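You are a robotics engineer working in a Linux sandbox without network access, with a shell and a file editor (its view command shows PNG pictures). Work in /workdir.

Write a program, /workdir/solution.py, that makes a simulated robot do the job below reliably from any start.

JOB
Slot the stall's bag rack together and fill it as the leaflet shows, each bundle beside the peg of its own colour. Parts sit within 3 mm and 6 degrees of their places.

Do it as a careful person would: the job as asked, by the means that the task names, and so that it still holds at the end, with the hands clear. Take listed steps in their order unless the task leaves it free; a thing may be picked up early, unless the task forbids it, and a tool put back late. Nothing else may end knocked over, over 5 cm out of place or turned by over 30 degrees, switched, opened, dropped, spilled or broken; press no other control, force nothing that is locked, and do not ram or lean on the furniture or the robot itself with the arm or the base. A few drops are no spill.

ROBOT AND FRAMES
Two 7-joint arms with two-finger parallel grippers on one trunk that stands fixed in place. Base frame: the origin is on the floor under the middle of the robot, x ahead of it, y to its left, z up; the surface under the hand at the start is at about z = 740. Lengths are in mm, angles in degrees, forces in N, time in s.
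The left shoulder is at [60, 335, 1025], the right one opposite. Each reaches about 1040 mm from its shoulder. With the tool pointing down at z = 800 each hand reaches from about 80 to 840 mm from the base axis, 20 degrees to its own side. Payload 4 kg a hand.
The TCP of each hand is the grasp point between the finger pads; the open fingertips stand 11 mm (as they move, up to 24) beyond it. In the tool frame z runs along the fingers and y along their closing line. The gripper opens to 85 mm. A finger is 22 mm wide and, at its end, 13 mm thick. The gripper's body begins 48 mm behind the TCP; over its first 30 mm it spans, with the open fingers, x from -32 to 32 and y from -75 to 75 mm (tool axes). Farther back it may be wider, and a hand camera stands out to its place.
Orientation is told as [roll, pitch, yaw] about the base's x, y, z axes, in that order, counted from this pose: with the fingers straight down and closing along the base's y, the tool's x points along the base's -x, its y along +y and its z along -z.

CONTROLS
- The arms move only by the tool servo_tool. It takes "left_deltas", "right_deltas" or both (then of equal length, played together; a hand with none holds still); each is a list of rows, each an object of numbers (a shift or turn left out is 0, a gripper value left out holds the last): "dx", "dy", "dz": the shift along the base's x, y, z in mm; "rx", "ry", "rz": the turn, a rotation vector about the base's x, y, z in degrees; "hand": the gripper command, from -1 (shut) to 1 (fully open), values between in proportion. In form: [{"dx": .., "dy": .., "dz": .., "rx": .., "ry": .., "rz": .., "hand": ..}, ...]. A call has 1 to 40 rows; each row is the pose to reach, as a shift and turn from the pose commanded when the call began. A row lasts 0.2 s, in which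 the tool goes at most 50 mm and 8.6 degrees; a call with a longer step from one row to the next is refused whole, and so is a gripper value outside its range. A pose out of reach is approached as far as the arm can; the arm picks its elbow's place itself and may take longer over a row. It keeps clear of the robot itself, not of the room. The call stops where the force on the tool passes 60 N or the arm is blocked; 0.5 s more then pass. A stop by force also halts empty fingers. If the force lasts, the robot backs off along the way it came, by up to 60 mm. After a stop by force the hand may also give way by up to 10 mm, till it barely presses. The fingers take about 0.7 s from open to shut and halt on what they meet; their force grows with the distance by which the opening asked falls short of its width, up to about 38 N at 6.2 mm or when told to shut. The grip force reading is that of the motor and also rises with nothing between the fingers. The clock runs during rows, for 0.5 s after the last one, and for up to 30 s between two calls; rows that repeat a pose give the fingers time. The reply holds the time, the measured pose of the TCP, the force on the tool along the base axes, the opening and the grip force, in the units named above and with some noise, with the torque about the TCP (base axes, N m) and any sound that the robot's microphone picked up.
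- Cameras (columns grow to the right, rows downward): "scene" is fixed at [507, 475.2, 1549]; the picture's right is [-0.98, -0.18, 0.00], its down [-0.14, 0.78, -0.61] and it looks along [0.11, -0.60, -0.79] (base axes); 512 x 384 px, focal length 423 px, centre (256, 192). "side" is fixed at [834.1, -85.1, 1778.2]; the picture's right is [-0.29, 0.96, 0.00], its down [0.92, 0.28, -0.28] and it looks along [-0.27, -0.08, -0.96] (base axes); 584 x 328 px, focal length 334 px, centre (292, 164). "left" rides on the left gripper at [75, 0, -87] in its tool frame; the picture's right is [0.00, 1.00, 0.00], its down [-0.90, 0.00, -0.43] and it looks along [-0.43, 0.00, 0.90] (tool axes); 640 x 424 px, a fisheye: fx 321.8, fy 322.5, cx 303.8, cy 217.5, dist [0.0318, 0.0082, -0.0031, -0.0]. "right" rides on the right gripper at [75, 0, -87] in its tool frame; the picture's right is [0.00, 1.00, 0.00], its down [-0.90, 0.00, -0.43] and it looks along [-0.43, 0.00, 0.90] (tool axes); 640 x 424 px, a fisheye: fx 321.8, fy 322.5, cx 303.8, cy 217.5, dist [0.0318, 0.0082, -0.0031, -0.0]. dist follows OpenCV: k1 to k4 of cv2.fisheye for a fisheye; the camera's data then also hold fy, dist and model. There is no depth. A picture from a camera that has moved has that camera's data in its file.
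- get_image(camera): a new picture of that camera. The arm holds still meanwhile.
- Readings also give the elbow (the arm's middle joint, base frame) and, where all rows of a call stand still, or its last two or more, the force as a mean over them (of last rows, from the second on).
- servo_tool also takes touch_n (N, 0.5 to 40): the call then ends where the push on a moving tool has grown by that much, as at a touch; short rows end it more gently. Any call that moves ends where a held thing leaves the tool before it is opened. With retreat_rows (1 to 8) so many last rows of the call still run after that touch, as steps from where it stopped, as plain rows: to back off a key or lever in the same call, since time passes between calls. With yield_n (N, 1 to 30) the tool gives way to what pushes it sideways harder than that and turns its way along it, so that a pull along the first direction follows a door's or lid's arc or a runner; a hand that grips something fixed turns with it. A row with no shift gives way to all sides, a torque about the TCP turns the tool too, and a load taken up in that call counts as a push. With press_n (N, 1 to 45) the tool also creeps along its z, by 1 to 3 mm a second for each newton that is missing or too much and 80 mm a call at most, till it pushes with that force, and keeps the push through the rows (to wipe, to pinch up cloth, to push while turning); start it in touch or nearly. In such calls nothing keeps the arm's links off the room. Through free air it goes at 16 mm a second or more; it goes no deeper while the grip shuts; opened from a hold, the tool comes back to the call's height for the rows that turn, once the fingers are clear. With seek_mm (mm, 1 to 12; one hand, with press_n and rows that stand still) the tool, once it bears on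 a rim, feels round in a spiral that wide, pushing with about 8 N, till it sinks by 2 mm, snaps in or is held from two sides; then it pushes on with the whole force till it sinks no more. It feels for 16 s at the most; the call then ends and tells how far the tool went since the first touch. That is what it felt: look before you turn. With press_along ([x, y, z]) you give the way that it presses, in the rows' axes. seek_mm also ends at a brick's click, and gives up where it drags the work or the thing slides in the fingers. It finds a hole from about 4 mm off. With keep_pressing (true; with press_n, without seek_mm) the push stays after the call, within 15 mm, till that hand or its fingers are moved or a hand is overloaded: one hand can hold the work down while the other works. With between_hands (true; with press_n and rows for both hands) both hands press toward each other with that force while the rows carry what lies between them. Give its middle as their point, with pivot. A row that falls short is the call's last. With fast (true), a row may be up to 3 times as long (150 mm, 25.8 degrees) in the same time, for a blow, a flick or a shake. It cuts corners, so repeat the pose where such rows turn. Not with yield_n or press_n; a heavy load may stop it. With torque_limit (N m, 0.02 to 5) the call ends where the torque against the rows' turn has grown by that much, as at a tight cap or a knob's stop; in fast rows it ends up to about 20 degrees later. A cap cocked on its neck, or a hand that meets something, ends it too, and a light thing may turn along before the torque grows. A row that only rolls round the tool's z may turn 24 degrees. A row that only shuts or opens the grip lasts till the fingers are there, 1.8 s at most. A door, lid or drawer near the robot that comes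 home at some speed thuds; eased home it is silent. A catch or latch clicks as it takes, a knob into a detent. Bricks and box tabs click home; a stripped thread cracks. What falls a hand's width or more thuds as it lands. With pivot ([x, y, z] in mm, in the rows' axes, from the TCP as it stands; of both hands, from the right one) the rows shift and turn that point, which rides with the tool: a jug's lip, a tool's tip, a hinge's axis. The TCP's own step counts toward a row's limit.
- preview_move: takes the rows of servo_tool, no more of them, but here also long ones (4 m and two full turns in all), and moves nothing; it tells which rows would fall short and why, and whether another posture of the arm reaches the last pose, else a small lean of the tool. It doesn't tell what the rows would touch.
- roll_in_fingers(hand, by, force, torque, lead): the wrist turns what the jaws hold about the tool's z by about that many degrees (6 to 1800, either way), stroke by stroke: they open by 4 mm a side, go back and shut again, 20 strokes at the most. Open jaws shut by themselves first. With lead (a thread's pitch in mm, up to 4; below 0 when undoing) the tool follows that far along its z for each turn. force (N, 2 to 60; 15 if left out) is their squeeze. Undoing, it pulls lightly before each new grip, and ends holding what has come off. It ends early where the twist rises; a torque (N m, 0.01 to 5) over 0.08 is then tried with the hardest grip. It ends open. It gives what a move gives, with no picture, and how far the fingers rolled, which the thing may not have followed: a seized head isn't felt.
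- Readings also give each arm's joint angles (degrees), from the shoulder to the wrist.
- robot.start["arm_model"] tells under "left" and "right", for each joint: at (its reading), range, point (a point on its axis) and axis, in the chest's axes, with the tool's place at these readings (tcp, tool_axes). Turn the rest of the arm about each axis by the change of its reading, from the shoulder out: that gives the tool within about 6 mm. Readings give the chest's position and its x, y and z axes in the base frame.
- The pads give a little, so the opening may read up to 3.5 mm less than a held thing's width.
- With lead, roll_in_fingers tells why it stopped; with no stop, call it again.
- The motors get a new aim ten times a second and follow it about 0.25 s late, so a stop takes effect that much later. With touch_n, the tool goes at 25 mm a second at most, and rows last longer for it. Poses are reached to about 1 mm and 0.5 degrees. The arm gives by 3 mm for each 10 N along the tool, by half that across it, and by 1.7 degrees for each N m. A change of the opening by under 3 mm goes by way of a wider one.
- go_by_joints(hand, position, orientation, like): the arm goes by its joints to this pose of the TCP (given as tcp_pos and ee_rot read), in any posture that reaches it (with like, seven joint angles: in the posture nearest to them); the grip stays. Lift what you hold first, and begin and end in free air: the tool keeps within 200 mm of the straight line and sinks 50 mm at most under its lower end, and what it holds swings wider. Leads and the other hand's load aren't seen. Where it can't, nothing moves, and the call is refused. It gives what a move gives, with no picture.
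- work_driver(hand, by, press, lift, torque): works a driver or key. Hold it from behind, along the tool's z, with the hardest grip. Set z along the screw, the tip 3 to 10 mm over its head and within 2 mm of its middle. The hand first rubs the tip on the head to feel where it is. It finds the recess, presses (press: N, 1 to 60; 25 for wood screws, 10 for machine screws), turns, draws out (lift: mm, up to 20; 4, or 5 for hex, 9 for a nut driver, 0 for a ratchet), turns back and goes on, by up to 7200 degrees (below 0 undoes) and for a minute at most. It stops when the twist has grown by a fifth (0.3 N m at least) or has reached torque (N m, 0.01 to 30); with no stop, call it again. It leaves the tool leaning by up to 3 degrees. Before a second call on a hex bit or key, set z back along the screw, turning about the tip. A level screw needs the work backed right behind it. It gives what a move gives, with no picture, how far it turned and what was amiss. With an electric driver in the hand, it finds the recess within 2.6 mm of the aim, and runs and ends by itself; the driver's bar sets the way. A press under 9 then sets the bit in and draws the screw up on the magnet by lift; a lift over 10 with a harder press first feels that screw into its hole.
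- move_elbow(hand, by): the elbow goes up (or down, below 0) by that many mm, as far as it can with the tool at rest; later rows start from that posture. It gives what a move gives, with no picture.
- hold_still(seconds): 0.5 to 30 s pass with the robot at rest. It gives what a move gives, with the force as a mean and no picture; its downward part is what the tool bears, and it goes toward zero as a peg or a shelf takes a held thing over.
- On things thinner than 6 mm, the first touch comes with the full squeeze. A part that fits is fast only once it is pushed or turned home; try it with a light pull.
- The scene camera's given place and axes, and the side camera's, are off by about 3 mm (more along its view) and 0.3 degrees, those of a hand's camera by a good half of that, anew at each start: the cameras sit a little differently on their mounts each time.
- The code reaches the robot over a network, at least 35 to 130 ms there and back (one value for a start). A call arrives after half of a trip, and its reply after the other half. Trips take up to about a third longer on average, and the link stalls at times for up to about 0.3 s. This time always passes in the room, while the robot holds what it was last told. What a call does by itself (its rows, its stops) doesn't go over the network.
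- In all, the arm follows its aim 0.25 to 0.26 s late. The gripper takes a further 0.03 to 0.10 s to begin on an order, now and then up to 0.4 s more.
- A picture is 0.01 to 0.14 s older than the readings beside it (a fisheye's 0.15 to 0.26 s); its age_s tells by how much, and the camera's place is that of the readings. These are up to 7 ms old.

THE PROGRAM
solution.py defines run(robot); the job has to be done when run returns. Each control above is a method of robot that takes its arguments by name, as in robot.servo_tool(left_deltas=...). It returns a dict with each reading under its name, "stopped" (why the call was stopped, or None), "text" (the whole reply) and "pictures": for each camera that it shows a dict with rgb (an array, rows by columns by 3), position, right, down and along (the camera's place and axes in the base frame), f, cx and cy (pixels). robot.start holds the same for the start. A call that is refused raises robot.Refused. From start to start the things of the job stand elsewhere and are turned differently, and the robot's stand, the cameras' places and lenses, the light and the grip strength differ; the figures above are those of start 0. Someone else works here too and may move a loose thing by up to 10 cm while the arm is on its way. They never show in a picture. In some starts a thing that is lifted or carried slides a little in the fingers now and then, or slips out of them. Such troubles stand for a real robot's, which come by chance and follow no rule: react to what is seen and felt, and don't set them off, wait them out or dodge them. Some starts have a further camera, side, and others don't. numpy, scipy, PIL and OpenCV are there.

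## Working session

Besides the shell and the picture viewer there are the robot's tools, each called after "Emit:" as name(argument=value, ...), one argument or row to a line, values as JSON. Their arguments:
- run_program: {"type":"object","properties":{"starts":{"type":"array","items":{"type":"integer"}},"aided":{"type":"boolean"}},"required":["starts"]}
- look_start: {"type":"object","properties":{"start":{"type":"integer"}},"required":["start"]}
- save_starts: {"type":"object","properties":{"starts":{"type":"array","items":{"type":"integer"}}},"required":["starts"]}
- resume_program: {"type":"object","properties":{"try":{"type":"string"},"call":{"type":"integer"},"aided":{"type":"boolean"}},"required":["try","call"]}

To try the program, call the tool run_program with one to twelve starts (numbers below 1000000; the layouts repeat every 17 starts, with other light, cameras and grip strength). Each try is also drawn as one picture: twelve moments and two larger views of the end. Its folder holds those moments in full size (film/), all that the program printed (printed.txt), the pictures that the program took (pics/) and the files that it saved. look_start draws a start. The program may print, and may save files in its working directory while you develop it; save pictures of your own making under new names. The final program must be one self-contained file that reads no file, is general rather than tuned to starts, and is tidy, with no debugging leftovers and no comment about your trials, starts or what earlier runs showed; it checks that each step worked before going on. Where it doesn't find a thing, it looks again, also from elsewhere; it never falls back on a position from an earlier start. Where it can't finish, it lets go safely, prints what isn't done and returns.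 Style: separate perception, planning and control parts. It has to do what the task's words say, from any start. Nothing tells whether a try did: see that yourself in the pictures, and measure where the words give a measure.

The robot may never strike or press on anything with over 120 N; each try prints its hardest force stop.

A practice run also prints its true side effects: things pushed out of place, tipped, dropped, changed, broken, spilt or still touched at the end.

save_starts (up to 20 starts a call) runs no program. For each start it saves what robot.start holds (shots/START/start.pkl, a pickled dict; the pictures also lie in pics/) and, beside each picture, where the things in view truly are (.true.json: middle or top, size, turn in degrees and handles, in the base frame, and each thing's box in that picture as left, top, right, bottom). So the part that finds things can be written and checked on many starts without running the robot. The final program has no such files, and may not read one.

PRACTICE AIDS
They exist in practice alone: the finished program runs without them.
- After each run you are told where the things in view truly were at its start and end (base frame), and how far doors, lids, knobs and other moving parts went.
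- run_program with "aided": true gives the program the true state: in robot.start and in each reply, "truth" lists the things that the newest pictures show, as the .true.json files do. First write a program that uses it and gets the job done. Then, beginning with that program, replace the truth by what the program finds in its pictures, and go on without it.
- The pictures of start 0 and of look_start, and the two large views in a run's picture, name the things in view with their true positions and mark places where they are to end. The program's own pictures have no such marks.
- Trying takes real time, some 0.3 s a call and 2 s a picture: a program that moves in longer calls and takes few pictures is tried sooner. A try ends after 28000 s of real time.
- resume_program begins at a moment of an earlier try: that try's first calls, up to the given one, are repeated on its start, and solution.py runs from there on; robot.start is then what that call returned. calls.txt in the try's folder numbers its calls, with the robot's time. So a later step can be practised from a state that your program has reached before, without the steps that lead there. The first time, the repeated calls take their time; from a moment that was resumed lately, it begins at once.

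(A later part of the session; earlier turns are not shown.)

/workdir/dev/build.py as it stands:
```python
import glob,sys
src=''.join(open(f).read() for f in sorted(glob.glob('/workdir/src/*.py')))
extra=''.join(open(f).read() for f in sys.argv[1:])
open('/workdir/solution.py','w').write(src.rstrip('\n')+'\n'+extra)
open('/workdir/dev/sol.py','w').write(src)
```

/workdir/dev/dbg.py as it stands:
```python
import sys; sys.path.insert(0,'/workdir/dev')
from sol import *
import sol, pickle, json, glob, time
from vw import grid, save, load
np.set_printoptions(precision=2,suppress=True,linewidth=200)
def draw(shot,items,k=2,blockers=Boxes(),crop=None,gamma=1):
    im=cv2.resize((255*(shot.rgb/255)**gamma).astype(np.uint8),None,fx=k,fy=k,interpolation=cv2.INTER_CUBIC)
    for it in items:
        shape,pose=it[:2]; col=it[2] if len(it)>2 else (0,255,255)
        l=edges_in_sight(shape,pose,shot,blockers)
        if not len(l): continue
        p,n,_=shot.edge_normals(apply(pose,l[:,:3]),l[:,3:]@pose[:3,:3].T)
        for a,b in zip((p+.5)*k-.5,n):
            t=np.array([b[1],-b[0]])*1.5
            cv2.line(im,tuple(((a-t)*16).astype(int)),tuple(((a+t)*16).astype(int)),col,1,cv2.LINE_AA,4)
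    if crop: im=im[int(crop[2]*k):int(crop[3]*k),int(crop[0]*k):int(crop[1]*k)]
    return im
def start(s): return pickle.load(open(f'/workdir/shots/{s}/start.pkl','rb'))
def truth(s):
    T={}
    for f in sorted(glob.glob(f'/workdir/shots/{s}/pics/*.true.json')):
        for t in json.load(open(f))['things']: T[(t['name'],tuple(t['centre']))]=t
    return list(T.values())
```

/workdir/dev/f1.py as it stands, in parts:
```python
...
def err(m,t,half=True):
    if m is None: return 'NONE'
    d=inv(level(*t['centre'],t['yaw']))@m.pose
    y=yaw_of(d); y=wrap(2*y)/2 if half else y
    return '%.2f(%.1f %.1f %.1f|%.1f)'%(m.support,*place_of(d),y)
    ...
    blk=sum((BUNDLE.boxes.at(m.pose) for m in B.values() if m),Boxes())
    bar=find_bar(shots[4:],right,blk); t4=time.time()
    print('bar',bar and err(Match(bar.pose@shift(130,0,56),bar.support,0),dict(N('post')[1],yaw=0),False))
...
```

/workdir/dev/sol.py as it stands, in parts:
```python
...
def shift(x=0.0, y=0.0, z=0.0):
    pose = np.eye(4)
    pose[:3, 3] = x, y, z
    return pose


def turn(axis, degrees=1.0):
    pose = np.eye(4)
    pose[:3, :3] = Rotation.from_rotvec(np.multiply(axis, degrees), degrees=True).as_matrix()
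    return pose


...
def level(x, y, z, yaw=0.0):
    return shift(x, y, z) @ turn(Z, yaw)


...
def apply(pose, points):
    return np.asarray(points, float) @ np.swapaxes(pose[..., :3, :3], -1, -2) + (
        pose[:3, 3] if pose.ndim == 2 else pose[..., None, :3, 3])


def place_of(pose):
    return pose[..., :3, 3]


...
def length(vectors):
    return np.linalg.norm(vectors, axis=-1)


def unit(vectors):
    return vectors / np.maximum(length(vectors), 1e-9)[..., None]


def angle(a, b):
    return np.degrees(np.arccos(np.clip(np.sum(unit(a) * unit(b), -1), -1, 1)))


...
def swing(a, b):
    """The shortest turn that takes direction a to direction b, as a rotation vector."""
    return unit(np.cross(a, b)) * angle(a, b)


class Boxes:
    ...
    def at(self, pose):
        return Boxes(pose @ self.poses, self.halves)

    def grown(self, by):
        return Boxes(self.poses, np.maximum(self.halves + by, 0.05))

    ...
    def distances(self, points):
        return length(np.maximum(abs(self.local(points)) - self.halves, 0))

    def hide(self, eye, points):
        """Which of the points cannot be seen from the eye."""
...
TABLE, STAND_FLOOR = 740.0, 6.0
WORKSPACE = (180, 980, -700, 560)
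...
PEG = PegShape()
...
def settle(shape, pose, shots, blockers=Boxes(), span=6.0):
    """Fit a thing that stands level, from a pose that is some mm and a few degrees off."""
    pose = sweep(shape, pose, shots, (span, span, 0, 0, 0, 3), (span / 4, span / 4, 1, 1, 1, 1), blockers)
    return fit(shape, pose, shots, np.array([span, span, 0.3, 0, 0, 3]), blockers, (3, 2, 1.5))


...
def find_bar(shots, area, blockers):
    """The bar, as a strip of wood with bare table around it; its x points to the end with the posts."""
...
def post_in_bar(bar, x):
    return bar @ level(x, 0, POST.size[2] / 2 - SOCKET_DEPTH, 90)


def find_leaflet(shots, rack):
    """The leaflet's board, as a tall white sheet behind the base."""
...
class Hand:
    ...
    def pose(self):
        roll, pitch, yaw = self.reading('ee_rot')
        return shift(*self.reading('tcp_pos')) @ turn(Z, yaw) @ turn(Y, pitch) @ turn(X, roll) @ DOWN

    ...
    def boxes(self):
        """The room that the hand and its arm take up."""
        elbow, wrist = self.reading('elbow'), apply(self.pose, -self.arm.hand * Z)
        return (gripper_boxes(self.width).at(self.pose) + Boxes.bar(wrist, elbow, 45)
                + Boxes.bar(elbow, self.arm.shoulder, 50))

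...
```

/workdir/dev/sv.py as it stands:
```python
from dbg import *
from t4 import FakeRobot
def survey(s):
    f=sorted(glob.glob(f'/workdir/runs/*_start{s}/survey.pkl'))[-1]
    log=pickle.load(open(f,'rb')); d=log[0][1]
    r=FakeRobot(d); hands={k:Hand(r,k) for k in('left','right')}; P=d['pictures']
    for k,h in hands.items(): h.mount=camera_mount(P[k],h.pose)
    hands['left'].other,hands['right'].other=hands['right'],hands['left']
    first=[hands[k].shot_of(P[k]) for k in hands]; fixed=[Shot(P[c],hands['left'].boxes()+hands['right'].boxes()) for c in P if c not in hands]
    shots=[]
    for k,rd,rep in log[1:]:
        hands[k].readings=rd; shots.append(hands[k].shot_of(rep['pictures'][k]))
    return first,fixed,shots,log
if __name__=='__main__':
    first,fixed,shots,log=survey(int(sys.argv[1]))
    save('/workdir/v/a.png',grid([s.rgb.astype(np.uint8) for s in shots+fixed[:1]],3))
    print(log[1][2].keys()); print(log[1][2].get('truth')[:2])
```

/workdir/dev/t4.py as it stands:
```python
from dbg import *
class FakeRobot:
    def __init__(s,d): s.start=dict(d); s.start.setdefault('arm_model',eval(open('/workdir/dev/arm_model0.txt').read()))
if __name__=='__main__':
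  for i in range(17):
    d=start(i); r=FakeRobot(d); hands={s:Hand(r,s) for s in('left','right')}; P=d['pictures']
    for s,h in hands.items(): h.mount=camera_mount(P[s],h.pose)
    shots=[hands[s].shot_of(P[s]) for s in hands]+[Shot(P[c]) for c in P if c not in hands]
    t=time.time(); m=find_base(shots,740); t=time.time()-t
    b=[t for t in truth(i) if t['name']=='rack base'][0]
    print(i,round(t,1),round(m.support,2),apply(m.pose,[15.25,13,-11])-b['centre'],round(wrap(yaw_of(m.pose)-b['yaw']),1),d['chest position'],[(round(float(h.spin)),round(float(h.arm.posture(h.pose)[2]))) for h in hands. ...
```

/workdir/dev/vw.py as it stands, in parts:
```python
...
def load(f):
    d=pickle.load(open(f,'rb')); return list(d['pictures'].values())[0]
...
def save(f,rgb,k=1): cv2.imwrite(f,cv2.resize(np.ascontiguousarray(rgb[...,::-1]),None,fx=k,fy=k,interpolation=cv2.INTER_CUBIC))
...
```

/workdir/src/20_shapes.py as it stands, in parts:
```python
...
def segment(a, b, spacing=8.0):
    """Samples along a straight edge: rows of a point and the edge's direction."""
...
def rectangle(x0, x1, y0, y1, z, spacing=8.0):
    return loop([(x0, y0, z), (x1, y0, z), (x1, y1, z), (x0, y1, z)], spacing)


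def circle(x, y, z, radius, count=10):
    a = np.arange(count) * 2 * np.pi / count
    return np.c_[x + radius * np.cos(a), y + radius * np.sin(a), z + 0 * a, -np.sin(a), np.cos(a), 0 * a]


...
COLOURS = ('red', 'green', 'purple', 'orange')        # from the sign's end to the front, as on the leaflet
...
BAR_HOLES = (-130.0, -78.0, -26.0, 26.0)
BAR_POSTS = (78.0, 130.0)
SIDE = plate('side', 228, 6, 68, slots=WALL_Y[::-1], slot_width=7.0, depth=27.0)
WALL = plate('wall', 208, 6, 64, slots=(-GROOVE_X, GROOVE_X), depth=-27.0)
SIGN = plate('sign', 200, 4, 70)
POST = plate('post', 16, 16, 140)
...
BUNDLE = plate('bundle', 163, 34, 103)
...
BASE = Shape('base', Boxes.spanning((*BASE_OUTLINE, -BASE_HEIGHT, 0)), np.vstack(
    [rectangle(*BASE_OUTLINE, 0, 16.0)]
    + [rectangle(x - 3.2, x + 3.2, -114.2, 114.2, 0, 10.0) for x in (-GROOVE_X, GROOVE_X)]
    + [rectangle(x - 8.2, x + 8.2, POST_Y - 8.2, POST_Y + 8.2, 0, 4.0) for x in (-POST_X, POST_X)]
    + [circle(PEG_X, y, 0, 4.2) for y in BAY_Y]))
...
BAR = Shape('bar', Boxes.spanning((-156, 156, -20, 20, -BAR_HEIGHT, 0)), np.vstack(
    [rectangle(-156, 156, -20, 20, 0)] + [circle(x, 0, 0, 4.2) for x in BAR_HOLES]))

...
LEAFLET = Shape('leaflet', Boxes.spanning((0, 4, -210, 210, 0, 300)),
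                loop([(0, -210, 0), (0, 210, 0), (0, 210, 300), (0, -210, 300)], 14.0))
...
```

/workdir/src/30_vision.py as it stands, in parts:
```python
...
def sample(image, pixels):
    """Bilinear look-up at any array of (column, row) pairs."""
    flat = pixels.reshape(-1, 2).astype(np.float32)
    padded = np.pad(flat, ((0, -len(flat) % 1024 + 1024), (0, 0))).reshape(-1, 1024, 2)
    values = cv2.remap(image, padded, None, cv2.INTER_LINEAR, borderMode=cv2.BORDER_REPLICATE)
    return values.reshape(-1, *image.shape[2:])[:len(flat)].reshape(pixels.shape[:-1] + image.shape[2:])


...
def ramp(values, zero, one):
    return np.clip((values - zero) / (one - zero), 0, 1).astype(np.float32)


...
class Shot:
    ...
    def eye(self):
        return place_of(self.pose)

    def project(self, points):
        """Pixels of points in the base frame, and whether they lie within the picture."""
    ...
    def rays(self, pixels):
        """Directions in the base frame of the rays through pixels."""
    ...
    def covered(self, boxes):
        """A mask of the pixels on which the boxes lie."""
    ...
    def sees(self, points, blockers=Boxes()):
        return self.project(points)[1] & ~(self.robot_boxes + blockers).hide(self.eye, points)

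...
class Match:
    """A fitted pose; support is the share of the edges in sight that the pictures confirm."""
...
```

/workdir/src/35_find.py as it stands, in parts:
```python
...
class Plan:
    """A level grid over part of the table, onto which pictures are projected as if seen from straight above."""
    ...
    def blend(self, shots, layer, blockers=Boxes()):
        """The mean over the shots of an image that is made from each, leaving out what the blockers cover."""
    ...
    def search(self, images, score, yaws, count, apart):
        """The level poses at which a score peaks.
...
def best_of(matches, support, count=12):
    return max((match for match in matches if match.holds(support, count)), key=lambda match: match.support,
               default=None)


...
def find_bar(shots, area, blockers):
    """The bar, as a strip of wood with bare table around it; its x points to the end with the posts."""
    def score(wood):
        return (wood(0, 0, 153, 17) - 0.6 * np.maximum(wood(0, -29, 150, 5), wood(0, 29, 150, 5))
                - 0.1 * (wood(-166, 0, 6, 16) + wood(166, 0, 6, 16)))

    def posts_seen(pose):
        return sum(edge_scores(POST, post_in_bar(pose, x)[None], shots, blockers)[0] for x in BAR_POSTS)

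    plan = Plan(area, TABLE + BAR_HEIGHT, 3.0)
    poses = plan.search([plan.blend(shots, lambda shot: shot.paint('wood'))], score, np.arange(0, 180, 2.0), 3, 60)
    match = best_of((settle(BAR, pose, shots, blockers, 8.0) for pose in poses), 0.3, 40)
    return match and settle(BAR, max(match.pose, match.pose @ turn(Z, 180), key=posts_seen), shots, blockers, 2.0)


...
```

View /workdir/v/a.png

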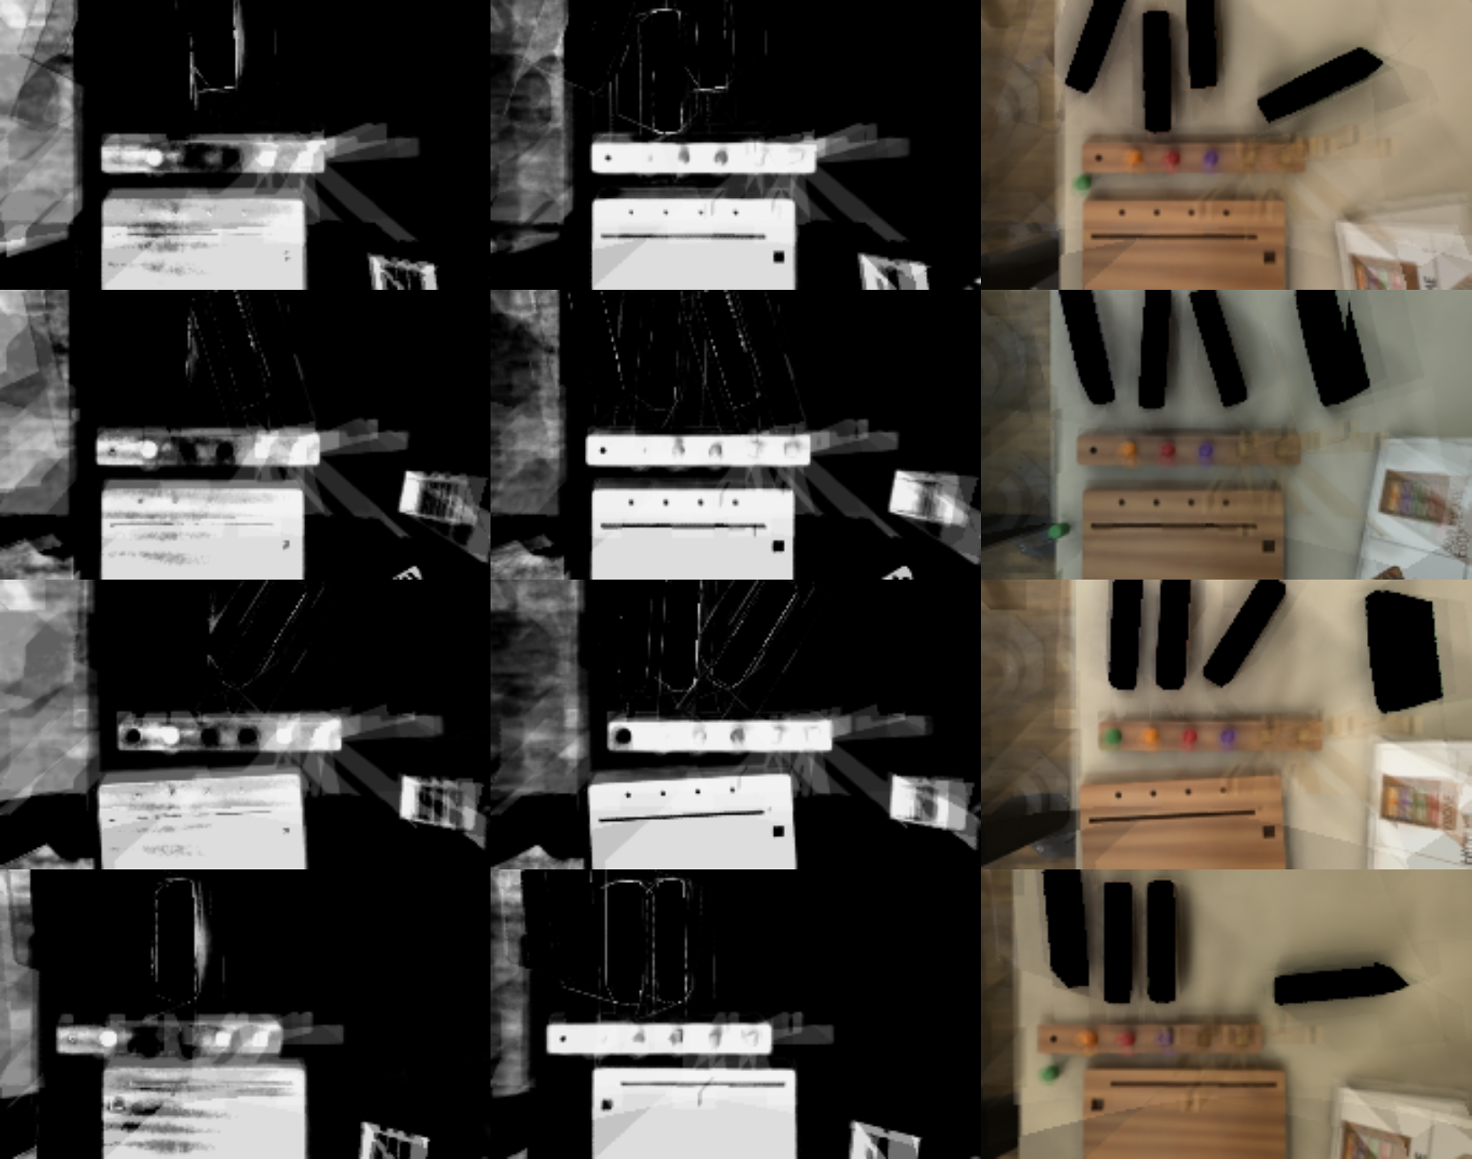

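```bash
cd /workdir; python3 - <<'E'
p='src/35_find.py'; s=open(p).read()
s=s.replace('''    poses = plan.search([plan.blend(shots, lambda shot: shot.paint('wood'))], score, np.arange(0, 180, 2.0), 3, 60)
''','''    wood = plan.blend(shots, lambda shot: ramp(shot.tones[..., 0], 0.04, 0.12) * ramp(shot.tones[..., 2], -0.9, -0.6),
                      blockers)
    poses = plan.search([wood], score, np.arange(0, 180, 2.0), 3, 12)
''').replace('''                - 0.1 * (wood(-166, 0, 6, 16) + wood(166, 0, 6, 16)))''','''                - 0.05 * (wood(-165, 0, 7, 16) + wood(165, 0, 7, 16)))''')
s+='''

def bare_table(shots, blockers):
    """The plan of the workspace and, for each of its cells, the distance to the nearest thing or edge."""
    def bare(shot):
        return ramp(length(shot.tones[..., :2]), 0.12, 0.08) * ramp(abs(shot.tones[..., 2] + 0.12), 0.42, 0.32)

    plan = Plan(WORKSPACE, TABLE, 4.0)
    free = cv2.medianBlur(np.uint8(plan.blend(shots, bare, blockers) > 0.55), 3)
    return plan, free > 0


class PegView:
    """The rays that pass close by a place, each with the likelihood that it shows a peg's colour."""

    def __init__(self, colour, centre, shots, blockers, lookalikes):
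        grid = np.stack(np.meshgrid(*[np.arange(-33, 34, 1.5)] * 2), -1).reshape(-1, 2)
        grid = grid[length(grid) < 33]
        self.blockers, self.eyes, rows = blockers, [shot.eye for shot in shots], []
        for index, shot in enumerate(shots):
            points = apply(shift(*centre) @ turn(swing(Z, shot.eye - centre)), np.c_[grid, 0 * grid[:, 0]])
            points = points[shot.sees(points + 8 * unit(shot.eye - points), blockers.grown(1.0))]
            pixels = shot.project(points)[0]
            clear = sample(np.float32(shot.covered(lookalikes)), pixels) < 0.1
            rows.append(np.c_[points, unit(points - shot.eye), sample(shot.paint(colour), pixels),
                              np.full(len(points), index)][clear])
        rows = np.vstack(rows)
        self.points, self.rays, self.paint, self.shot = rows[:, :3], rows[:, 3:6], rows[:, 6], rows[:, 7].astype(int)

    def outline(self, middle, axis, radius, half):
        """The signed distance of each ray from the outline of a cylinder."""
        offset = self.points - middle
        cosine = self.rays @ axis
        sine = np.sqrt(np.maximum(1 - cosine ** 2, 1e-6))
        depth = np.sum(offset * self.rays, 1)
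        along = (offset @ axis - depth * cosine) / sine
        across = np.sqrt(np.maximum(np.sum(offset ** 2, 1) - depth ** 2 - along ** 2, 1e-6))
        beyond, short = abs(along) - half * sine, radius * abs(cosine) + 0.2
        u, v = np.maximum(beyond, 0) / short, across / radius
        k = np.hypot(u, v)
        return np.maximum((k - 1) * k / np.hypot(u / short, v / radius), beyond - short)

    def silhouette(self, pose, stems, blur):
        axis, middle = pose[:3, 2], place_of(pose)
        head = self.outline(middle, axis, PEG.RADIUS, PEG.HALF)
        stem = self.outline(middle + axis * (PEG.TIP - PEG.HALF) / 2, axis, PEG.STEM_RADIUS, (-PEG.TIP - PEG.HALF) / 2)
        return np.clip(0.5 - np.minimum(head, np.where(stems, stem, np.inf)) / blur, 0, 1)

    def fit(self, pose, slack, blurs=(6, 6, 6, 4, 4, 2.5, 2.5)):
        """Match the peg's outline to its colour; slack is how far it may shift along x, y, z and lean."""
        prior, stiffness = pose, 1 / np.maximum(np.r_[slack, slack[3]], 1e-3) ** 2

        def moved(five):
            return shift(*five[:3]) @ prior @ turn([*five[3:], 0])

        five, overlap = np.zeros(5), 0.0
        for blur in blurs:
            stem = apply(moved(five), [(0, 0, PEG.TIP + 6)])
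            stems = np.array([not self.blockers.grown(-1.0).hide(eye, stem)[0] for eye in self.eyes])[self.shot]
            drawn = self.silhouette(moved(five), stems, blur)
            rows = np.array([self.silhouette(moved(five + step), stems, blur) - drawn for step in 0.3 * np.eye(5)]) / 0.3
            five = five + np.linalg.solve(rows @ rows.T + np.diag(stiffness), rows @ (self.paint - drawn) - stiffness * five)
            overlap = 2 * drawn @ self.paint / (drawn @ drawn + self.paint @ self.paint + 1e-6)
        return Match(moved(five), float(overlap), int(drawn @ self.paint))


def peg_pose(middle, axis):
    """A peg's pose with its y level, so that fingers from above close along it."""
    heading = np.degrees(np.arctan2(axis[1], axis[0])) if abs(axis[2]) < 0.999 else 0.0
    return level(*middle, heading) @ turn(Y, angle(Z, axis))


def find_peg(colour, shots, area, blockers, lookalikes):
    """A peg in any pose, from the blobs of its colour that the pictures agree on."""
    heights = TABLE + np.arange(10, 100, 5.0)
    spots, layers = [], []
    for shot in shots:
        paint = shot.paint(colour) * ~shot.covered(lookalikes)
        scale = shot.focal[0] / (shot.eye[2] - TABLE)
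        layers.append(cv2.GaussianBlur(paint, (0, 0), 4 * scale))
        _, _, stats, middles = cv2.connectedComponentsWithStats(np.uint8(layers[-1] > 0.45))
        for ray in shot.rays(middles[1:][stats[1:, cv2.CC_STAT_AREA] > 30 * scale ** 2]):
            spots.extend(shot.eye + ray * ((heights - shot.eye[2]) / ray[2])[:, None])
    spots = np.array([spot for spot in spots if area[0] < spot[0] < area[1] and area[2] < spot[1] < area[3]])
    if not len(spots):
        return None
    votes = sum(shot.sees(spots, blockers) * (sample(layer, shot.project(spots)[0]) - 0.3)
                for shot, layer in zip(shots, layers))
    votes = votes - 0.004 * (spots[:, 2] - TABLE) - 10 * (blockers.distances(spots).min(1, initial=99) < 3)
    spot = spots[np.argmax(votes)]
    view = PegView(colour, spot, shots, blockers, lookalikes)
    axes = [Z, -Z] + [turn(Z, heading)[:3, 0] for heading in range(0, 360, 45)]
    rough = max((view.fit(peg_pose(spot, axis), (8, 8, 6, 12), (6, 6, 6, 4)) for axis in axes),
                key=lambda match: match.support)
    return best_of([view.fit(rough.pose, (8, 8, 6, 20))], 0.7, 40)
'''
open(p,'w').write(s)
E
python3 dev/build.py; cd dev; sed -i 's/bar=find_bar(shots\[4:\],right,blk)/bar=find_bar(shots[4:],right,blk+BASE.boxes.at(b.pose))/' f1.py
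(python3 f1.py 0 1 2 3 4 5 6 7 8 > /tmp/a.txt 2>&1 & python3 f1.py 9 10 11 12 13 14 15 16 > /tmp/b.txt 2>&1; wait); grep -h -A1 -E "base|Error" /tmp/a.txt /tmp/b.txt | grep -v '^--' | cut -c1-150; grep -c MISS /tmp/a.txt /tmp/b.txt; grep -h -o -E '[0-9.]+\((-?[0-9.]+ )*-?([3-9]|[0-9][0-9]+)\.[0-9][^)]*\)' /tmp/a.txt /tmp/b.txt
```

```text
0.75 2.9 0 base 0.72(0.9 -0.5 -0.0|0.1) leaf (0.89, array([247., 111., -13.]), -7) bar 0.55(0.2 0.7 -0.6|0.0)
   bundles 0.60 0.58(0.6 0.4 0.3|0.0) 0.69(0.4 -0.5 0.7|0.1) 0.67(-0.0 0.2 0.8|0.4)
0.84 3.0 1 base 0.81(0.7 0.7 -0.7|-0.3) leaf (0.98, array([246.,  42.,  -4.]), -9) bar 0.61(0.3 -0.4 -0.4|0.1)
   bundles 0.67 0.61(-0.1 -0.2 0.2|-0.2) 0.60(-0.6 -0.2 0.4|0.1) 0.70(0.9 0.5 0.5|0.5)
0.86 3.8 2 base 0.80(0.0 1.5 -0.4|0.2) leaf None bar 0.57(-0.4 -0.7 -0.9|-0.1)
   bundles 0.38 0.49(-1.1 0.2 0.4|-0.3) 0.52(0.7 0.9 0.4|0.8) 0.48(-0.3 1.3 0.4|-0.1)
0.71 2.5 3 base 0.78(0.3 -0.3 -0.4|-0.4) leaf (0.93, array([289.,   0., -11.]), -1) bar 0.51(2.1 -0.0 -0.6|0.1)
   bundles 0.68 0.64(1.1 0.9 0.4|0.5) 0.58(-0.3 0.3 0.2|-0.4) 0.70(0.0 -1.3 0.1|0.1)
0.69 1.1 4 base 0.76(0.9 1.3 -0.7|-0.1) leaf (0.97, array([192., 102.,  -5.]), -3) bar 0.50(0.4 -1.4 -0.4|-0.5)
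   bundles 0.62 0.62(0.1 -0.6 0.4|0.5) 0.56(0.9 -1.3 0.6|-0.0) 0.61(0.5 -0.3 0.4|-0.2)
0.75 3.6 5 base 0.74(1.3 0.6 -0.9|-0.5) leaf (0.93, array([244.,  38.,   7.]), -13) bar 0.47(0.6 -1.3 -0.2|0.0)
   bundles 0.56 0.65(0.3 0.0 0.4|-0.1) 0.60(-1.7 -0.3 1.0|0.1) 0.63(0.8 0.9 0.2|0.1)
0.85 2.8 6 base 0.68(0.4 1.5 0.2|0.0) leaf (0.85, array([253., 110.,   0.]), -7) bar 0.45(0.5 0.5 -0.2|0.5)
   bundles 0.62 0.55(-1.5 0.0 0.3|-0.4) 0.64(1.7 -0.6 0.2|-0.2) 0.63(1.4 0.4 -0.2|0.0)
0.72 2.5 7 base 0.63(-0.4 1.0 -0.2|-0.3) leaf (0.97, array([198.,  82.,  -0.]), -7) bar 0.59(1.9 0.2 -0.5|-0.3)
   bundles 0.64 0.51(2.6 -1.3 0.9|0.3) 0.53(-0.5 0.8 0.1|-0.3) 0.56(-1.5 1.9 0.8|-0.1)
0.8 2.4 8 base 0.75(-0.1 0.3 -0.6|-0.1) leaf (0.74, array([237.,  86., -13.]), -1) bar 0.60(0.3 0.6 -0.4|0.5)
   bundles 0.57 0.58(0.9 -0.1 0.4|-0.0) 0.63(-0.7 1.1 0.3|-0.4) 0.69(0.7 -0.6 0.1|-0.0)
0.83 1.4 9 base 0.81(0.6 1.0 -0.2|-0.1) leaf (0.79, array([266.,  36.,  -8.]), 4) bar 0.51(6.0 1.0 -0.6|0.1)
   bundles 0.60 0.71(-0.7 -2.3 0.5|0.2) 0.59(0.6 -0.3 0.0|-0.2) 0.60(0.3 0.3 0.8|0.2)
0.72 1.2 10 base 0.86(0.4 -1.0 -0.3|0.4) leaf (0.87, array([231.,  -3.,  -6.]), 2) bar 0.71(-0.5 -0.4 -0.3|0.0)
   bundles 0.60 0.62(0.2 0.5 0.6|0.7) 0.60(-0.2 -0.3 0.6|0.1) 0.71(-0.2 -0.1 0.8|0.2)
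0.74 3.9 11 base 0.79(0.5 -0.0 -0.1|0.0) leaf (0.96, array([206.,  24.,   3.]), -3) bar 0.66(-0.1 0.2 -0.9|0.2)
   bundles 0.64 0.54(-0.4 -0.4 0.6|0.2) 0.56(1.3 -0.5 0.4|-0.2) 0.62(0.1 0.5 0.9|-0.4)
0.84 2.4 12 base 0.87(0.9 0.5 0.1|-0.2) leaf (0.92, array([269.,   9.,   4.]), -5) bar 0.73(0.3 -0.1 -0.4|0.1)
   bundles 0.65 0.65(1.9 0.1 0.5|-0.0) 0.58(-0.2 -0.3 0.7|0.7) 0.72(0.1 0.2 0.7|0.3)
0.84 1.3 13 base 0.65(-0.3 0.0 -0.6|0.4) leaf (0.9, array([197., 113., -11.]), 6) bar 0.46(2.6 -0.3 -0.1|-0.2)
   bundles 0.57 0.58(-1.7 0.4 0.5|0.5) 0.53(-1.2 -1.3 0.4|-1.0) 0.65(-0.8 -1.1 0.8|0.2)
0.74 2.8 14 base 0.74(1.0 0.2 0.4|0.0) leaf (0.97, array([231., 190.,  -2.]), -13) bar 0.50(0.2 -2.0 -1.1|-0.1)
   bundles 0.56 0.65(-1.3 -0.3 0.4|-0.1) 0.53(-1.1 -0.5 0.4|-0.1) 0.58(0.8 0.1 0.8|-0.6)
0.66 1.3 15 base 0.83(0.4 -0.9 -0.6|-0.1) leaf (0.98, array([253.,  15.,  -3.]), 12) bar 0.50(0.6 0.6 0.3|0.1)
   bundles 0.65 0.70(0.2 -0.3 0.8|0.3) 0.66(0.8 0.2 0.8|0.2) 0.69(-1.1 -0.3 0.7|-0.4)
0.72 0.9 16 base 0.73(-0.5 0.3 -0.9|-0.0) leaf (0.97, array([266.,  19.,  -8.]), 13) bar 0.59(0.3 0.3 -1.3|0.1)
   bundles 0.52 0.60(0.5 0.1 0.5|0.9) 0.54(0.7 -0.7 0.7|-0.2) 0.67(0.8 -0.5 0.8|0.3)
/tmp/a.txt:0
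/tmp/b.txt:0
0.64(0.3 3.4 -0.0|0.0)
0.51(6.0 1.0 -0.6|0.1)
```

```bash
cd /workdir; python3 - <<'E'
p='src/20_shapes.py'; s=open(p).read()
s=s.replace("    [rectangle(-156, 156, -20, 20, 0)] + [circle(x, 0, 0, 4.2) for x in BAR_HOLES]))","""    [rectangle(-156, 156, -20, 20, 0, 14.0)] + [segment((x, -18, 0), (x, 18, 0), 2.5) for x in (-156, 156)]
    + [circle(x, 0, 0, 4.2) for x in BAR_HOLES]))""")
open(p,'w').write(s)
E
python3 dev/build.py; cd dev; cat > f2.py <<'E'
from sv import *
from f1 import err
SH={'side':SIDE,'wall':WALL,'sign':SIGN}
for s in map(int,sys.argv[1:]):
    first,fixed,shots,log=survey(s); tr=truth(s); N=lambda n:sorted([t for t in tr if n in t['name']],key=lambda t:t['centre'][0])
    L=pickle.load(open(f'lay{s}.pkl','rb')); x,y,_=apply(L['rack'],[15,13,0]); right=(x-280,x+400,y-560,y-100)
    lf=find_leaflet(fixed+first+shots[2:5],L['rack']); L['leaf']=lf.pose
    blk=sum((BUNDLE.boxes.at(p) for p in L['B'].values()),BASE.boxes.at(L['rack']))
    bar=find_bar(shots[4:],right,blk); L['bar']=bar.pose
    posts=[settle(POST,post_in_bar(bar.pose,k),shots[4:],blk+BAR.boxes.at(bar.pose)+POST.boxes.at(post_in_bar(bar.pose,208-k)),4.) for k in BAR_POSTS]
    L['posts']=[m.pose for m in posts]
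    print(s,'leaf',round(lf.support,2),(place_of(lf.pose)-N('base')[0]['centre']).round(),'bar',err(Match(bar.pose@shift(130,0,56),bar.support,0),dict(N('post')[1],yaw=0),False),'posts',*[err(m,t) for m,t in zip(posts,N('post'))])
    blk=sum([POST.boxes.at(m.pose) for m in posts]+[SH[n].boxes.at(p) for n,p in L['PL']],blk+BAR.boxes.at(bar.pose)+LEAFLET.boxes.at(lf.pose))
    t0=time.time(); L['pegs']={}; out=[]
    for c in COLOURS:
        look=BUNDLE.boxes.at(L['B'][c]).grown(2)+LEAFLET.boxes.at(lf.pose)+SIGN.boxes.at([p for n,p in L['PL'] if n=='sign'][0]).grown(3)
        m=find_peg(c,shots[4:],(x-280,x+400,y-560,y+100),blk,look)
        if m is None: out.append(c+' NONE'); continue
        L['pegs'][c]=m.pose; t=N(c+' marker'); ctr=apply(m.pose,[0,0,-7])
        o='%s %.2f tilt %.0f z%.1f'%(c[0],m.support,angle(m.pose[:3,2],Z),m.pose[2,3])
        if t: o+=' (%.1f %.1f %.1f|%d)'%(*(ctr-t[0]['centre']),t[0]['tilt'])
        out.append(o)
    print('    ',' ; '.join(out),round(time.time()-t0,1))
    pickle.dump(L,open(f'lay{s}.pkl','wb'))
E
(python3 f2.py 0 1 2 3 4 5 6 7 8 > /tmp/a.txt 2>&1 & python3 f2.py 9 10 11 12 13 14 15 16 > /tmp/b.txt 2>&1; wait); cat /tmp/a.txt /tmp/b.txt
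```

```text
0 leaf 0.7 [249. 111. -11.] bar 0.46(2.8 0.8 -0.5|0.1) posts 0.57(-1.0 0.3 -0.5|1.6) 0.58(-0.8 0.6 -0.5|-1.0)
     r 0.96 tilt 2 z768.6 ; g 0.93 tilt 13 z763.4 ; p 0.96 tilt 3 z769.1 (-0.2 0.9 -0.9|0) ; o 0.93 tilt 6 z768.3 (-0.8 0.1 -1.6|0) 4.9
1 leaf 0.94 [246.  43.  -5.] bar 0.55(1.3 -0.4 -0.4|0.1) posts 0.66(-0.9 0.4 -0.6|-0.7) 0.64(-0.6 0.2 -0.5|-2.3)
     r 0.97 tilt 3 z768.4 ; g 0.96 tilt 7 z756.8 ; p 0.94 tilt 4 z761.4 (0.6 0.7 -2.6|0) ; o 0.88 tilt 82 z748.3 (-1.0 1.5 -1.7|90) 3.4
2 leaf 0.34 [148.  48.  -5.] bar 0.50(1.0 -0.9 -0.5|-0.1) posts 0.50(0.8 1.0 -0.5|0.7) 0.50(0.4 0.3 -0.6|2.6)
     r 0.95 tilt 3 z769.6 ; g 0.90 tilt 15 z762.6 ; p 0.94 tilt 2 z769.7 (-0.0 -0.0 -0.3|0) ; o 0.76 tilt 6 z761.3 (1.0 0.6 -2.6|0) 3.9
3 leaf 0.82 [290.  -2. -11.] bar 0.47(2.3 -0.1 -0.5|0.1) posts 0.69(0.4 1.5 -0.5|-0.9) 0.62(0.7 1.3 -0.4|-0.6)
     r 0.98 tilt 2 z766.7 ; g 0.89 tilt 6 z760.4 ; p 0.97 tilt 3 z767.7 (0.2 0.4 -2.3|0) ; o 0.94 tilt 7 z766.9 (-1.2 0.1 -3.1|0) 3.7
4 leaf 0.85 [190. 103.  -5.] bar 0.43(2.3 -1.4 -0.4|-0.5) posts 0.52(-0.7 -0.1 -0.5|-3.9) 0.64(-1.7 -0.0 -0.5|-2.5)
     r 0.96 tilt 2 z767.3 ; g 0.95 tilt 90 z746.3 ; p 0.95 tilt 89 z746.9 (0.8 -0.3 -2.2|90) ; o 0.90 tilt 8 z766.3 (-2.2 -0.3 -3.6|0) 3.4
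5 leaf 0.76 [243.  44.  -5.] bar 0.48(1.1 -1.2 -0.1|0.1) posts 0.54(-1.3 -1.0 -0.1|0.8) 0.59(-0.7 -0.1 -0.2|0.7)
     r 0.95 tilt 2 z768.4 ; g 0.90 tilt 9 z763.5 ; p 0.94 tilt 3 z768.5 (-0.6 0.5 -1.5|0) ; o 0.87 tilt 8 z765.1 (-0.8 1.7 1.2|0) 4.4
6 leaf 0.72 [258. 108. -13.] bar 0.48(1.8 0.8 -0.5|-0.1) posts 0.64(-1.3 1.2 -0.6|-1.8) 0.63(-0.8 1.5 -0.6|1.7)
     r 0.97 tilt 1 z766.9 ; g 0.93 tilt 8 z761.8 ; p 0.98 tilt 91 z746.9 (0.6 1.2 -2.0|90) ; o 0.92 tilt 7 z767.4 (-1.1 1.2 -2.6|0) 4.3
7 leaf 0.7 [195.  82.  -4.] bar 0.59(3.6 0.3 -0.4|-0.3) posts 0.58(-1.7 -0.0 -0.4|-3.9) 0.48(1.3 -0.0 -0.4|-0.4)
     r 0.96 tilt 4 z771.0 ; g 0.94 tilt 10 z762.1 ; p 0.96 tilt 87 z752.1 (0.7 2.4 2.7|90) ; o 0.93 tilt 12 z771.2 (-0.9 0.9 1.3|0) 3.3
8 leaf 0.79 [232.  90. -11.] bar 0.53(2.4 0.9 -0.7|0.6) posts 0.53(-1.0 0.1 -0.7|0.6) 0.60(0.9 0.7 -0.7|1.2)
     r 0.95 tilt 3 z761.5 ; g 0.91 tilt 8 z760.4 ; p 0.95 tilt 2 z767.6 (-0.4 0.2 -2.4|0) ; o 0.91 tilt 9 z764.1 (-1.1 0.2 0.2|0) 3.2
9 leaf 0.78 [266.  36.  -6.] bar 0.50(3.0 0.9 -0.6|0.0) posts 0.64(0.7 1.0 -0.7|0.4) 0.63(0.6 1.2 -0.7|-0.0)
     r 0.98 tilt 2 z768.7 ; g 0.90 tilt 11 z768.3 ; p 0.96 tilt 3 z769.6 (1.0 0.6 -0.4|0) ; o 0.94 tilt 5 z767.7 (-0.4 0.1 -2.3|0) 4.6
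10 leaf 0.82 [230.  -3.  -7.] bar 0.62(-0.1 -0.4 -0.1|0.0) posts 0.61(0.1 -0.6 -0.2|-1.9) 0.57(0.1 -0.5 -0.2|-0.1)
     r 0.92 tilt 88 z755.4 ; g 0.95 tilt 7 z767.9 ; p 0.97 tilt 93 z749.0 (-0.7 0.6 0.4|90) ; o 0.95 tilt 7 z770.5 (-1.5 -0.2 0.5|0) 3.3
11 leaf 0.61 [209.  25.  -8.] bar 0.55(0.7 0.1 -0.5|0.2) posts 0.69(-0.3 -0.3 -0.5|-0.7) 0.65(-0.6 -0.5 -0.5|-1.6)
     r 0.98 tilt 90 z747.8 ; g 0.94 tilt 12 z764.6 ; p 0.97 tilt 3 z769.5 (-1.1 -0.1 -0.5|0) ; o 0.92 tilt 6 z769.6 (-1.6 0.4 -0.3|0) 3.7
12 leaf 0.73 [274.   8. -10.] bar 0.65(0.6 -0.1 -0.3|0.1) posts 0.70(0.1 -0.2 -0.2|-0.1) 0.63(0.0 0.2 -0.3|0.1)
     r 0.96 tilt 88 z750.5 ; g 0.90 tilt 17 z763.8 ; p 0.98 tilt 91 z749.7 (0.1 0.4 0.9|90) ; o 0.96 tilt 5 z769.2 (-0.7 -0.6 -0.7|0) 4.1
13 leaf 0.79 [200. 113.  -6.] bar 0.48(2.4 -0.3 -0.1|-0.2) posts 0.49(-0.2 -0.5 -0.2|1.5) 0.44(0.8 -0.4 -0.2|-0.8)
     r 0.95 tilt 4 z771.0 ; g 0.89 tilt 16 z762.9 ; p 0.91 tilt 2 z771.7 (0.2 -0.2 1.7|0) ; o 0.92 tilt 7 z770.3 (-1.4 0.8 0.3|0) 3.7
14 leaf 0.93 [233. 190.  -6.] bar 0.50(2.1 -2.4 -0.7|-0.1) posts 0.54(-1.4 0.4 -0.7|2.6) 0.54(-1.1 1.4 -0.8|-1.0)
     r 0.93 tilt 87 z746.7 ; g 0.93 tilt 18 z767.5 ; p 0.95 tilt 96 z747.4 (0.1 1.4 -0.8|90) ; o 0.71 tilt 7 z759.6 (-0.7 0.9 -4.4|0) 3.3
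15 leaf 0.91 [254.  16.  -3.] bar 0.49(2.2 0.6 -0.3|0.1) posts 0.71(1.2 -0.3 -0.3|0.5) 0.58(0.9 0.0 -0.4|-0.3)
     r 0.97 tilt 3 z770.3 ; g 0.96 tilt 167 z762.8 ; p 0.97 tilt 1 z770.5 (-0.3 -0.3 0.5|0) ; o 0.95 tilt 8 z770.2 (-1.4 -1.0 0.2|0) 3.6
16 leaf 0.92 [265.  18.  -8.] bar 0.52(1.7 0.5 -1.0|0.1) posts 0.60(-0.6 -0.8 -1.1|-0.0) 0.56(-0.8 -0.3 -1.1|-1.9)
     r 0.97 tilt 4 z769.0 ; g 0.88 tilt 17 z771.5 ; p 0.94 tilt 28 z755.9 (-1.1 1.6 -2.3|55) ; o 0.93 tilt 89 z750.8 (-0.2 0.6 1.6|90) 3.4
```

```bash
cd /workdir; sed -i 's/156/154/g' src/20_shapes.py; python3 - <<'E'
p='src/35_find.py'; s=open(p).read()
s=s.replace("wood(0, 0, 153, 17)","wood(0, 0, 152, 17)").replace("wood(-165, 0, 7, 16) + wood(165, 0, 7, 16)","wood(-163, 0, 7, 16) + wood(163, 0, 7, 16)")
s=s.replace('''slack is how far it may shift along x, y, z and lean."""
        prior, stiffness = pose, 1 / np.maximum(np.r_[slack, slack[3]], 1e-3) ** 2
''','''slack is how far it may shift, and turn about its x and y."""
        prior, stiffness = pose, 1 / np.maximum(slack, 1e-3) ** 2
''')
a=s.index("    spot = spots[np.argmax(votes)]")
s=s[:a]+'''    return resting_peg(colour, spots[np.argmax(votes)], shots, blockers, lookalikes)


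def resting_peg(colour, spot, shots, blockers, lookalikes):
    """The pose of the peg near a spot: standing, lying or on its head if one of these fits, or else leaning."""
    view = PegView(colour, spot, shots, blockers, lookalikes)
    column = np.c_[np.tile(spot[:2], (130, 1)), TABLE + np.arange(130)]
    filled = blockers.grown(np.array([2, 2, 0])).distances(column).min(1, initial=9) < 0.5
    guesses = [(Z, TABLE - PEG.TIP)]
    for floor in [TABLE, *column[:-1, 2][filled[:-1] & ~filled[1:]]]:
        guesses += [(turn(Z, heading)[:3, 0], floor + PEG.RADIUS) for heading in range(0, 360, 45)]
        guesses += [(-Z, floor + PEG.HALF)] + [(Z, floor + PEG.HALF), (Z, floor - PEG.TIP)] * int(floor > TABLE)
    ray = unit(sum(unit(eye - spot) for eye in view.eyes))
    stable = max((view.fit(peg_pose(spot + ray * (z - spot[2]) / ray[2], axis), (8, 8, 0, 20 * (axis[2] == 0), 0))
                  for axis, z in guesses), key=lambda match: match.support)
    leaning = max((view.fit(stable.pose @ turn(lean), (6, 6, 4, 20, 20)) for lean in (30 * X, -30 * X, 30 * Y, -30 * Y)),
                  key=lambda match: match.support)
    best = leaning if leaning.support > stable.support + 0.04 and 20 < angle(Z, leaning.pose[:3, 2]) < 160 else stable
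    return best_of([Match(peg_pose(place_of(best.pose), best.pose[:3, 2]), best.support, best.count)], 0.65, 40)
'''
s=s.replace("blurs=(6, 6, 6, 4, 4, 2.5, 2.5)","blurs=(7, 6, 5, 4, 2.5, 2.5)").replace("np.arange(-33, 34, 1.5)","np.arange(-34, 35, 2.0)")
open(p,'w').write(s)
E
python3 dev/build.py; cd dev; sed -i "s/find_leaflet(fixed+first+shots\[2:5\],L\['rack'\])/find_leaflet(fixed+first+shots,L['rack'])/" f2.py
(python3 f2.py 0 1 2 3 4 5 6 7 8 > /tmp/a.txt 2>&1 & python3 f2.py 9 10 11 12 13 14 15 16 > /tmp/b.txt 2>&1; wait); cat /tmp/a.txt /tmp/b.txt | sed 's/posts.*//'
cat > d1.py <<'E'
from sv import *
first,fixed,shots,log=survey(2); ims=[]
for shot in fixed+first+shots[2:6]:
    paper = shot.tones[..., 2] + 2 * shot.tones[..., 1] - 2 * length(shot.tones[..., :2] - (0, 0.1))
    ims+=[shot.rgb.astype(np.uint8),np.dstack([((paper+.6)*200).clip(0,255).astype(np.uint8)]*3)]
save('/workdir/v/a.png',grid(ims,4),.6)
E
python3 d1.py
```

```text
0 leaf 0.64 [248. 115.  -9.] bar 0.50(1.2 0.7 -0.1|0.1) 
     r 0.96 tilt 0 z770.0 ; g 0.91 tilt 0 z764.0 ; p 0.95 tilt 0 z770.0 (0.0 0.4 -0.0|0) ; o 0.92 tilt 0 z770.0 (0.1 0.3 -0.0|0) 5.3
1 leaf 0.83 [246.  42.  -6.] bar 0.58(0.7 -0.3 -0.4|0.1) 
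     r 0.96 tilt 0 z770.0 ; g 0.92 tilt 180 z750.0 ; p 0.93 tilt 0 z764.0 (0.6 0.1 -0.0|0) ; o 0.87 tilt 90 z749.5 (-0.4 1.6 0.5|90) 4.1
Traceback (most recent call last):
  File "/workdir/dev/f2.py", line 7, in <module>
    lf=find_leaflet(fixed+first+shots,L['rack']); L['leaf']=lf.pose
                                                            ^^^^^^^
AttributeError: 'NoneType' object has no attribute 'pose'
9 leaf 0.9 [265.  34.  -6.] bar 0.45(1.4 -0.7 -0.4|-0.4) 
     r 0.97 tilt 0 z770.0 ; g 0.88 tilt 0 z770.0 ; p 0.96 tilt 0 z770.0 (1.2 0.0 -0.0|0) ; o 0.93 tilt 0 z770.0 (0.4 0.1 -0.0|0) 6.3
10 leaf 0.77 [229.  -2.  -5.] bar 0.65(-0.3 -0.4 -0.4|0.0) 
     r 0.94 tilt 133 z753.1 ; g 0.93 tilt 0 z764.0 ; p 0.97 tilt 90 z749.5 (-0.7 0.5 0.5|90) ; o 0.94 tilt 0 z770.0 (-0.5 -0.1 0.0|0) 4.0
11 leaf 0.62 [209.  19.  -6.] bar 0.62(0.2 0.2 -0.7|0.2) 
     r 0.97 tilt 90 z749.5 ; g 0.92 tilt 0 z764.0 ; p 0.97 tilt 0 z769.0 (-0.6 -0.1 -1.0|0) ; o 0.92 tilt 0 z769.0 (-0.5 0.4 -1.0|0) 5.0
12 leaf 0.81 [270.   8.  -6.] bar 0.69(0.7 -0.1 -0.5|0.1) 
     r 0.96 tilt 90 z749.5 ; g 0.88 tilt 0 z764.0 ; p 0.98 tilt 90 z749.5 (0.1 0.2 0.5|90) ; o 0.95 tilt 0 z770.0 (0.1 -0.5 -0.0|0) 4.0
13 leaf 0.77 [200. 112.  -5.] bar 0.42(4.1 -0.3 -0.1|-0.2) 
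     r 0.95 tilt 0 z770.0 ; g 0.87 tilt 0 z764.0 ; p 0.91 tilt 0 z770.0 (0.4 0.2 0.0|0) ; o 0.92 tilt 0 z770.0 (-0.4 0.4 0.0|0) 5.0
14 leaf 0.87 [235. 190.  -9.] bar 0.53(0.7 -2.0 -0.7|-0.1) 
     r 0.93 tilt 79 z748.4 ; g 0.89 tilt 0 z764.0 ; p 0.94 tilt 90 z749.5 (0.0 1.1 0.5|90) ; o 0.70 tilt 0 z764.0 (0.5 -0.9 -0.0|0) 3.3
15 leaf 0.68 [252.  16.  -5.] bar 0.48(0.8 0.5 0.2|0.1) 
     r 0.97 tilt 0 z770.0 ; g 0.94 tilt 0 z764.0 ; p 0.96 tilt 0 z770.0 (-0.2 -0.3 0.0|0) ; o 0.94 tilt 0 z770.0 (-0.2 -0.6 -0.0|0) 5.5
16 leaf 0.85 [264.  19.  -8.] bar 0.47(0.7 -1.1 0.3|0.1) 
     r 0.96 tilt 0 z770.0 ; g 0.86 tilt 0 z770.0 ; p 0.96 tilt 51 z754.2 (-1.0 2.7 -2.1|55) ; o 0.92 tilt 90 z749.5 (-0.4 0.9 0.5|90) 4.3
```

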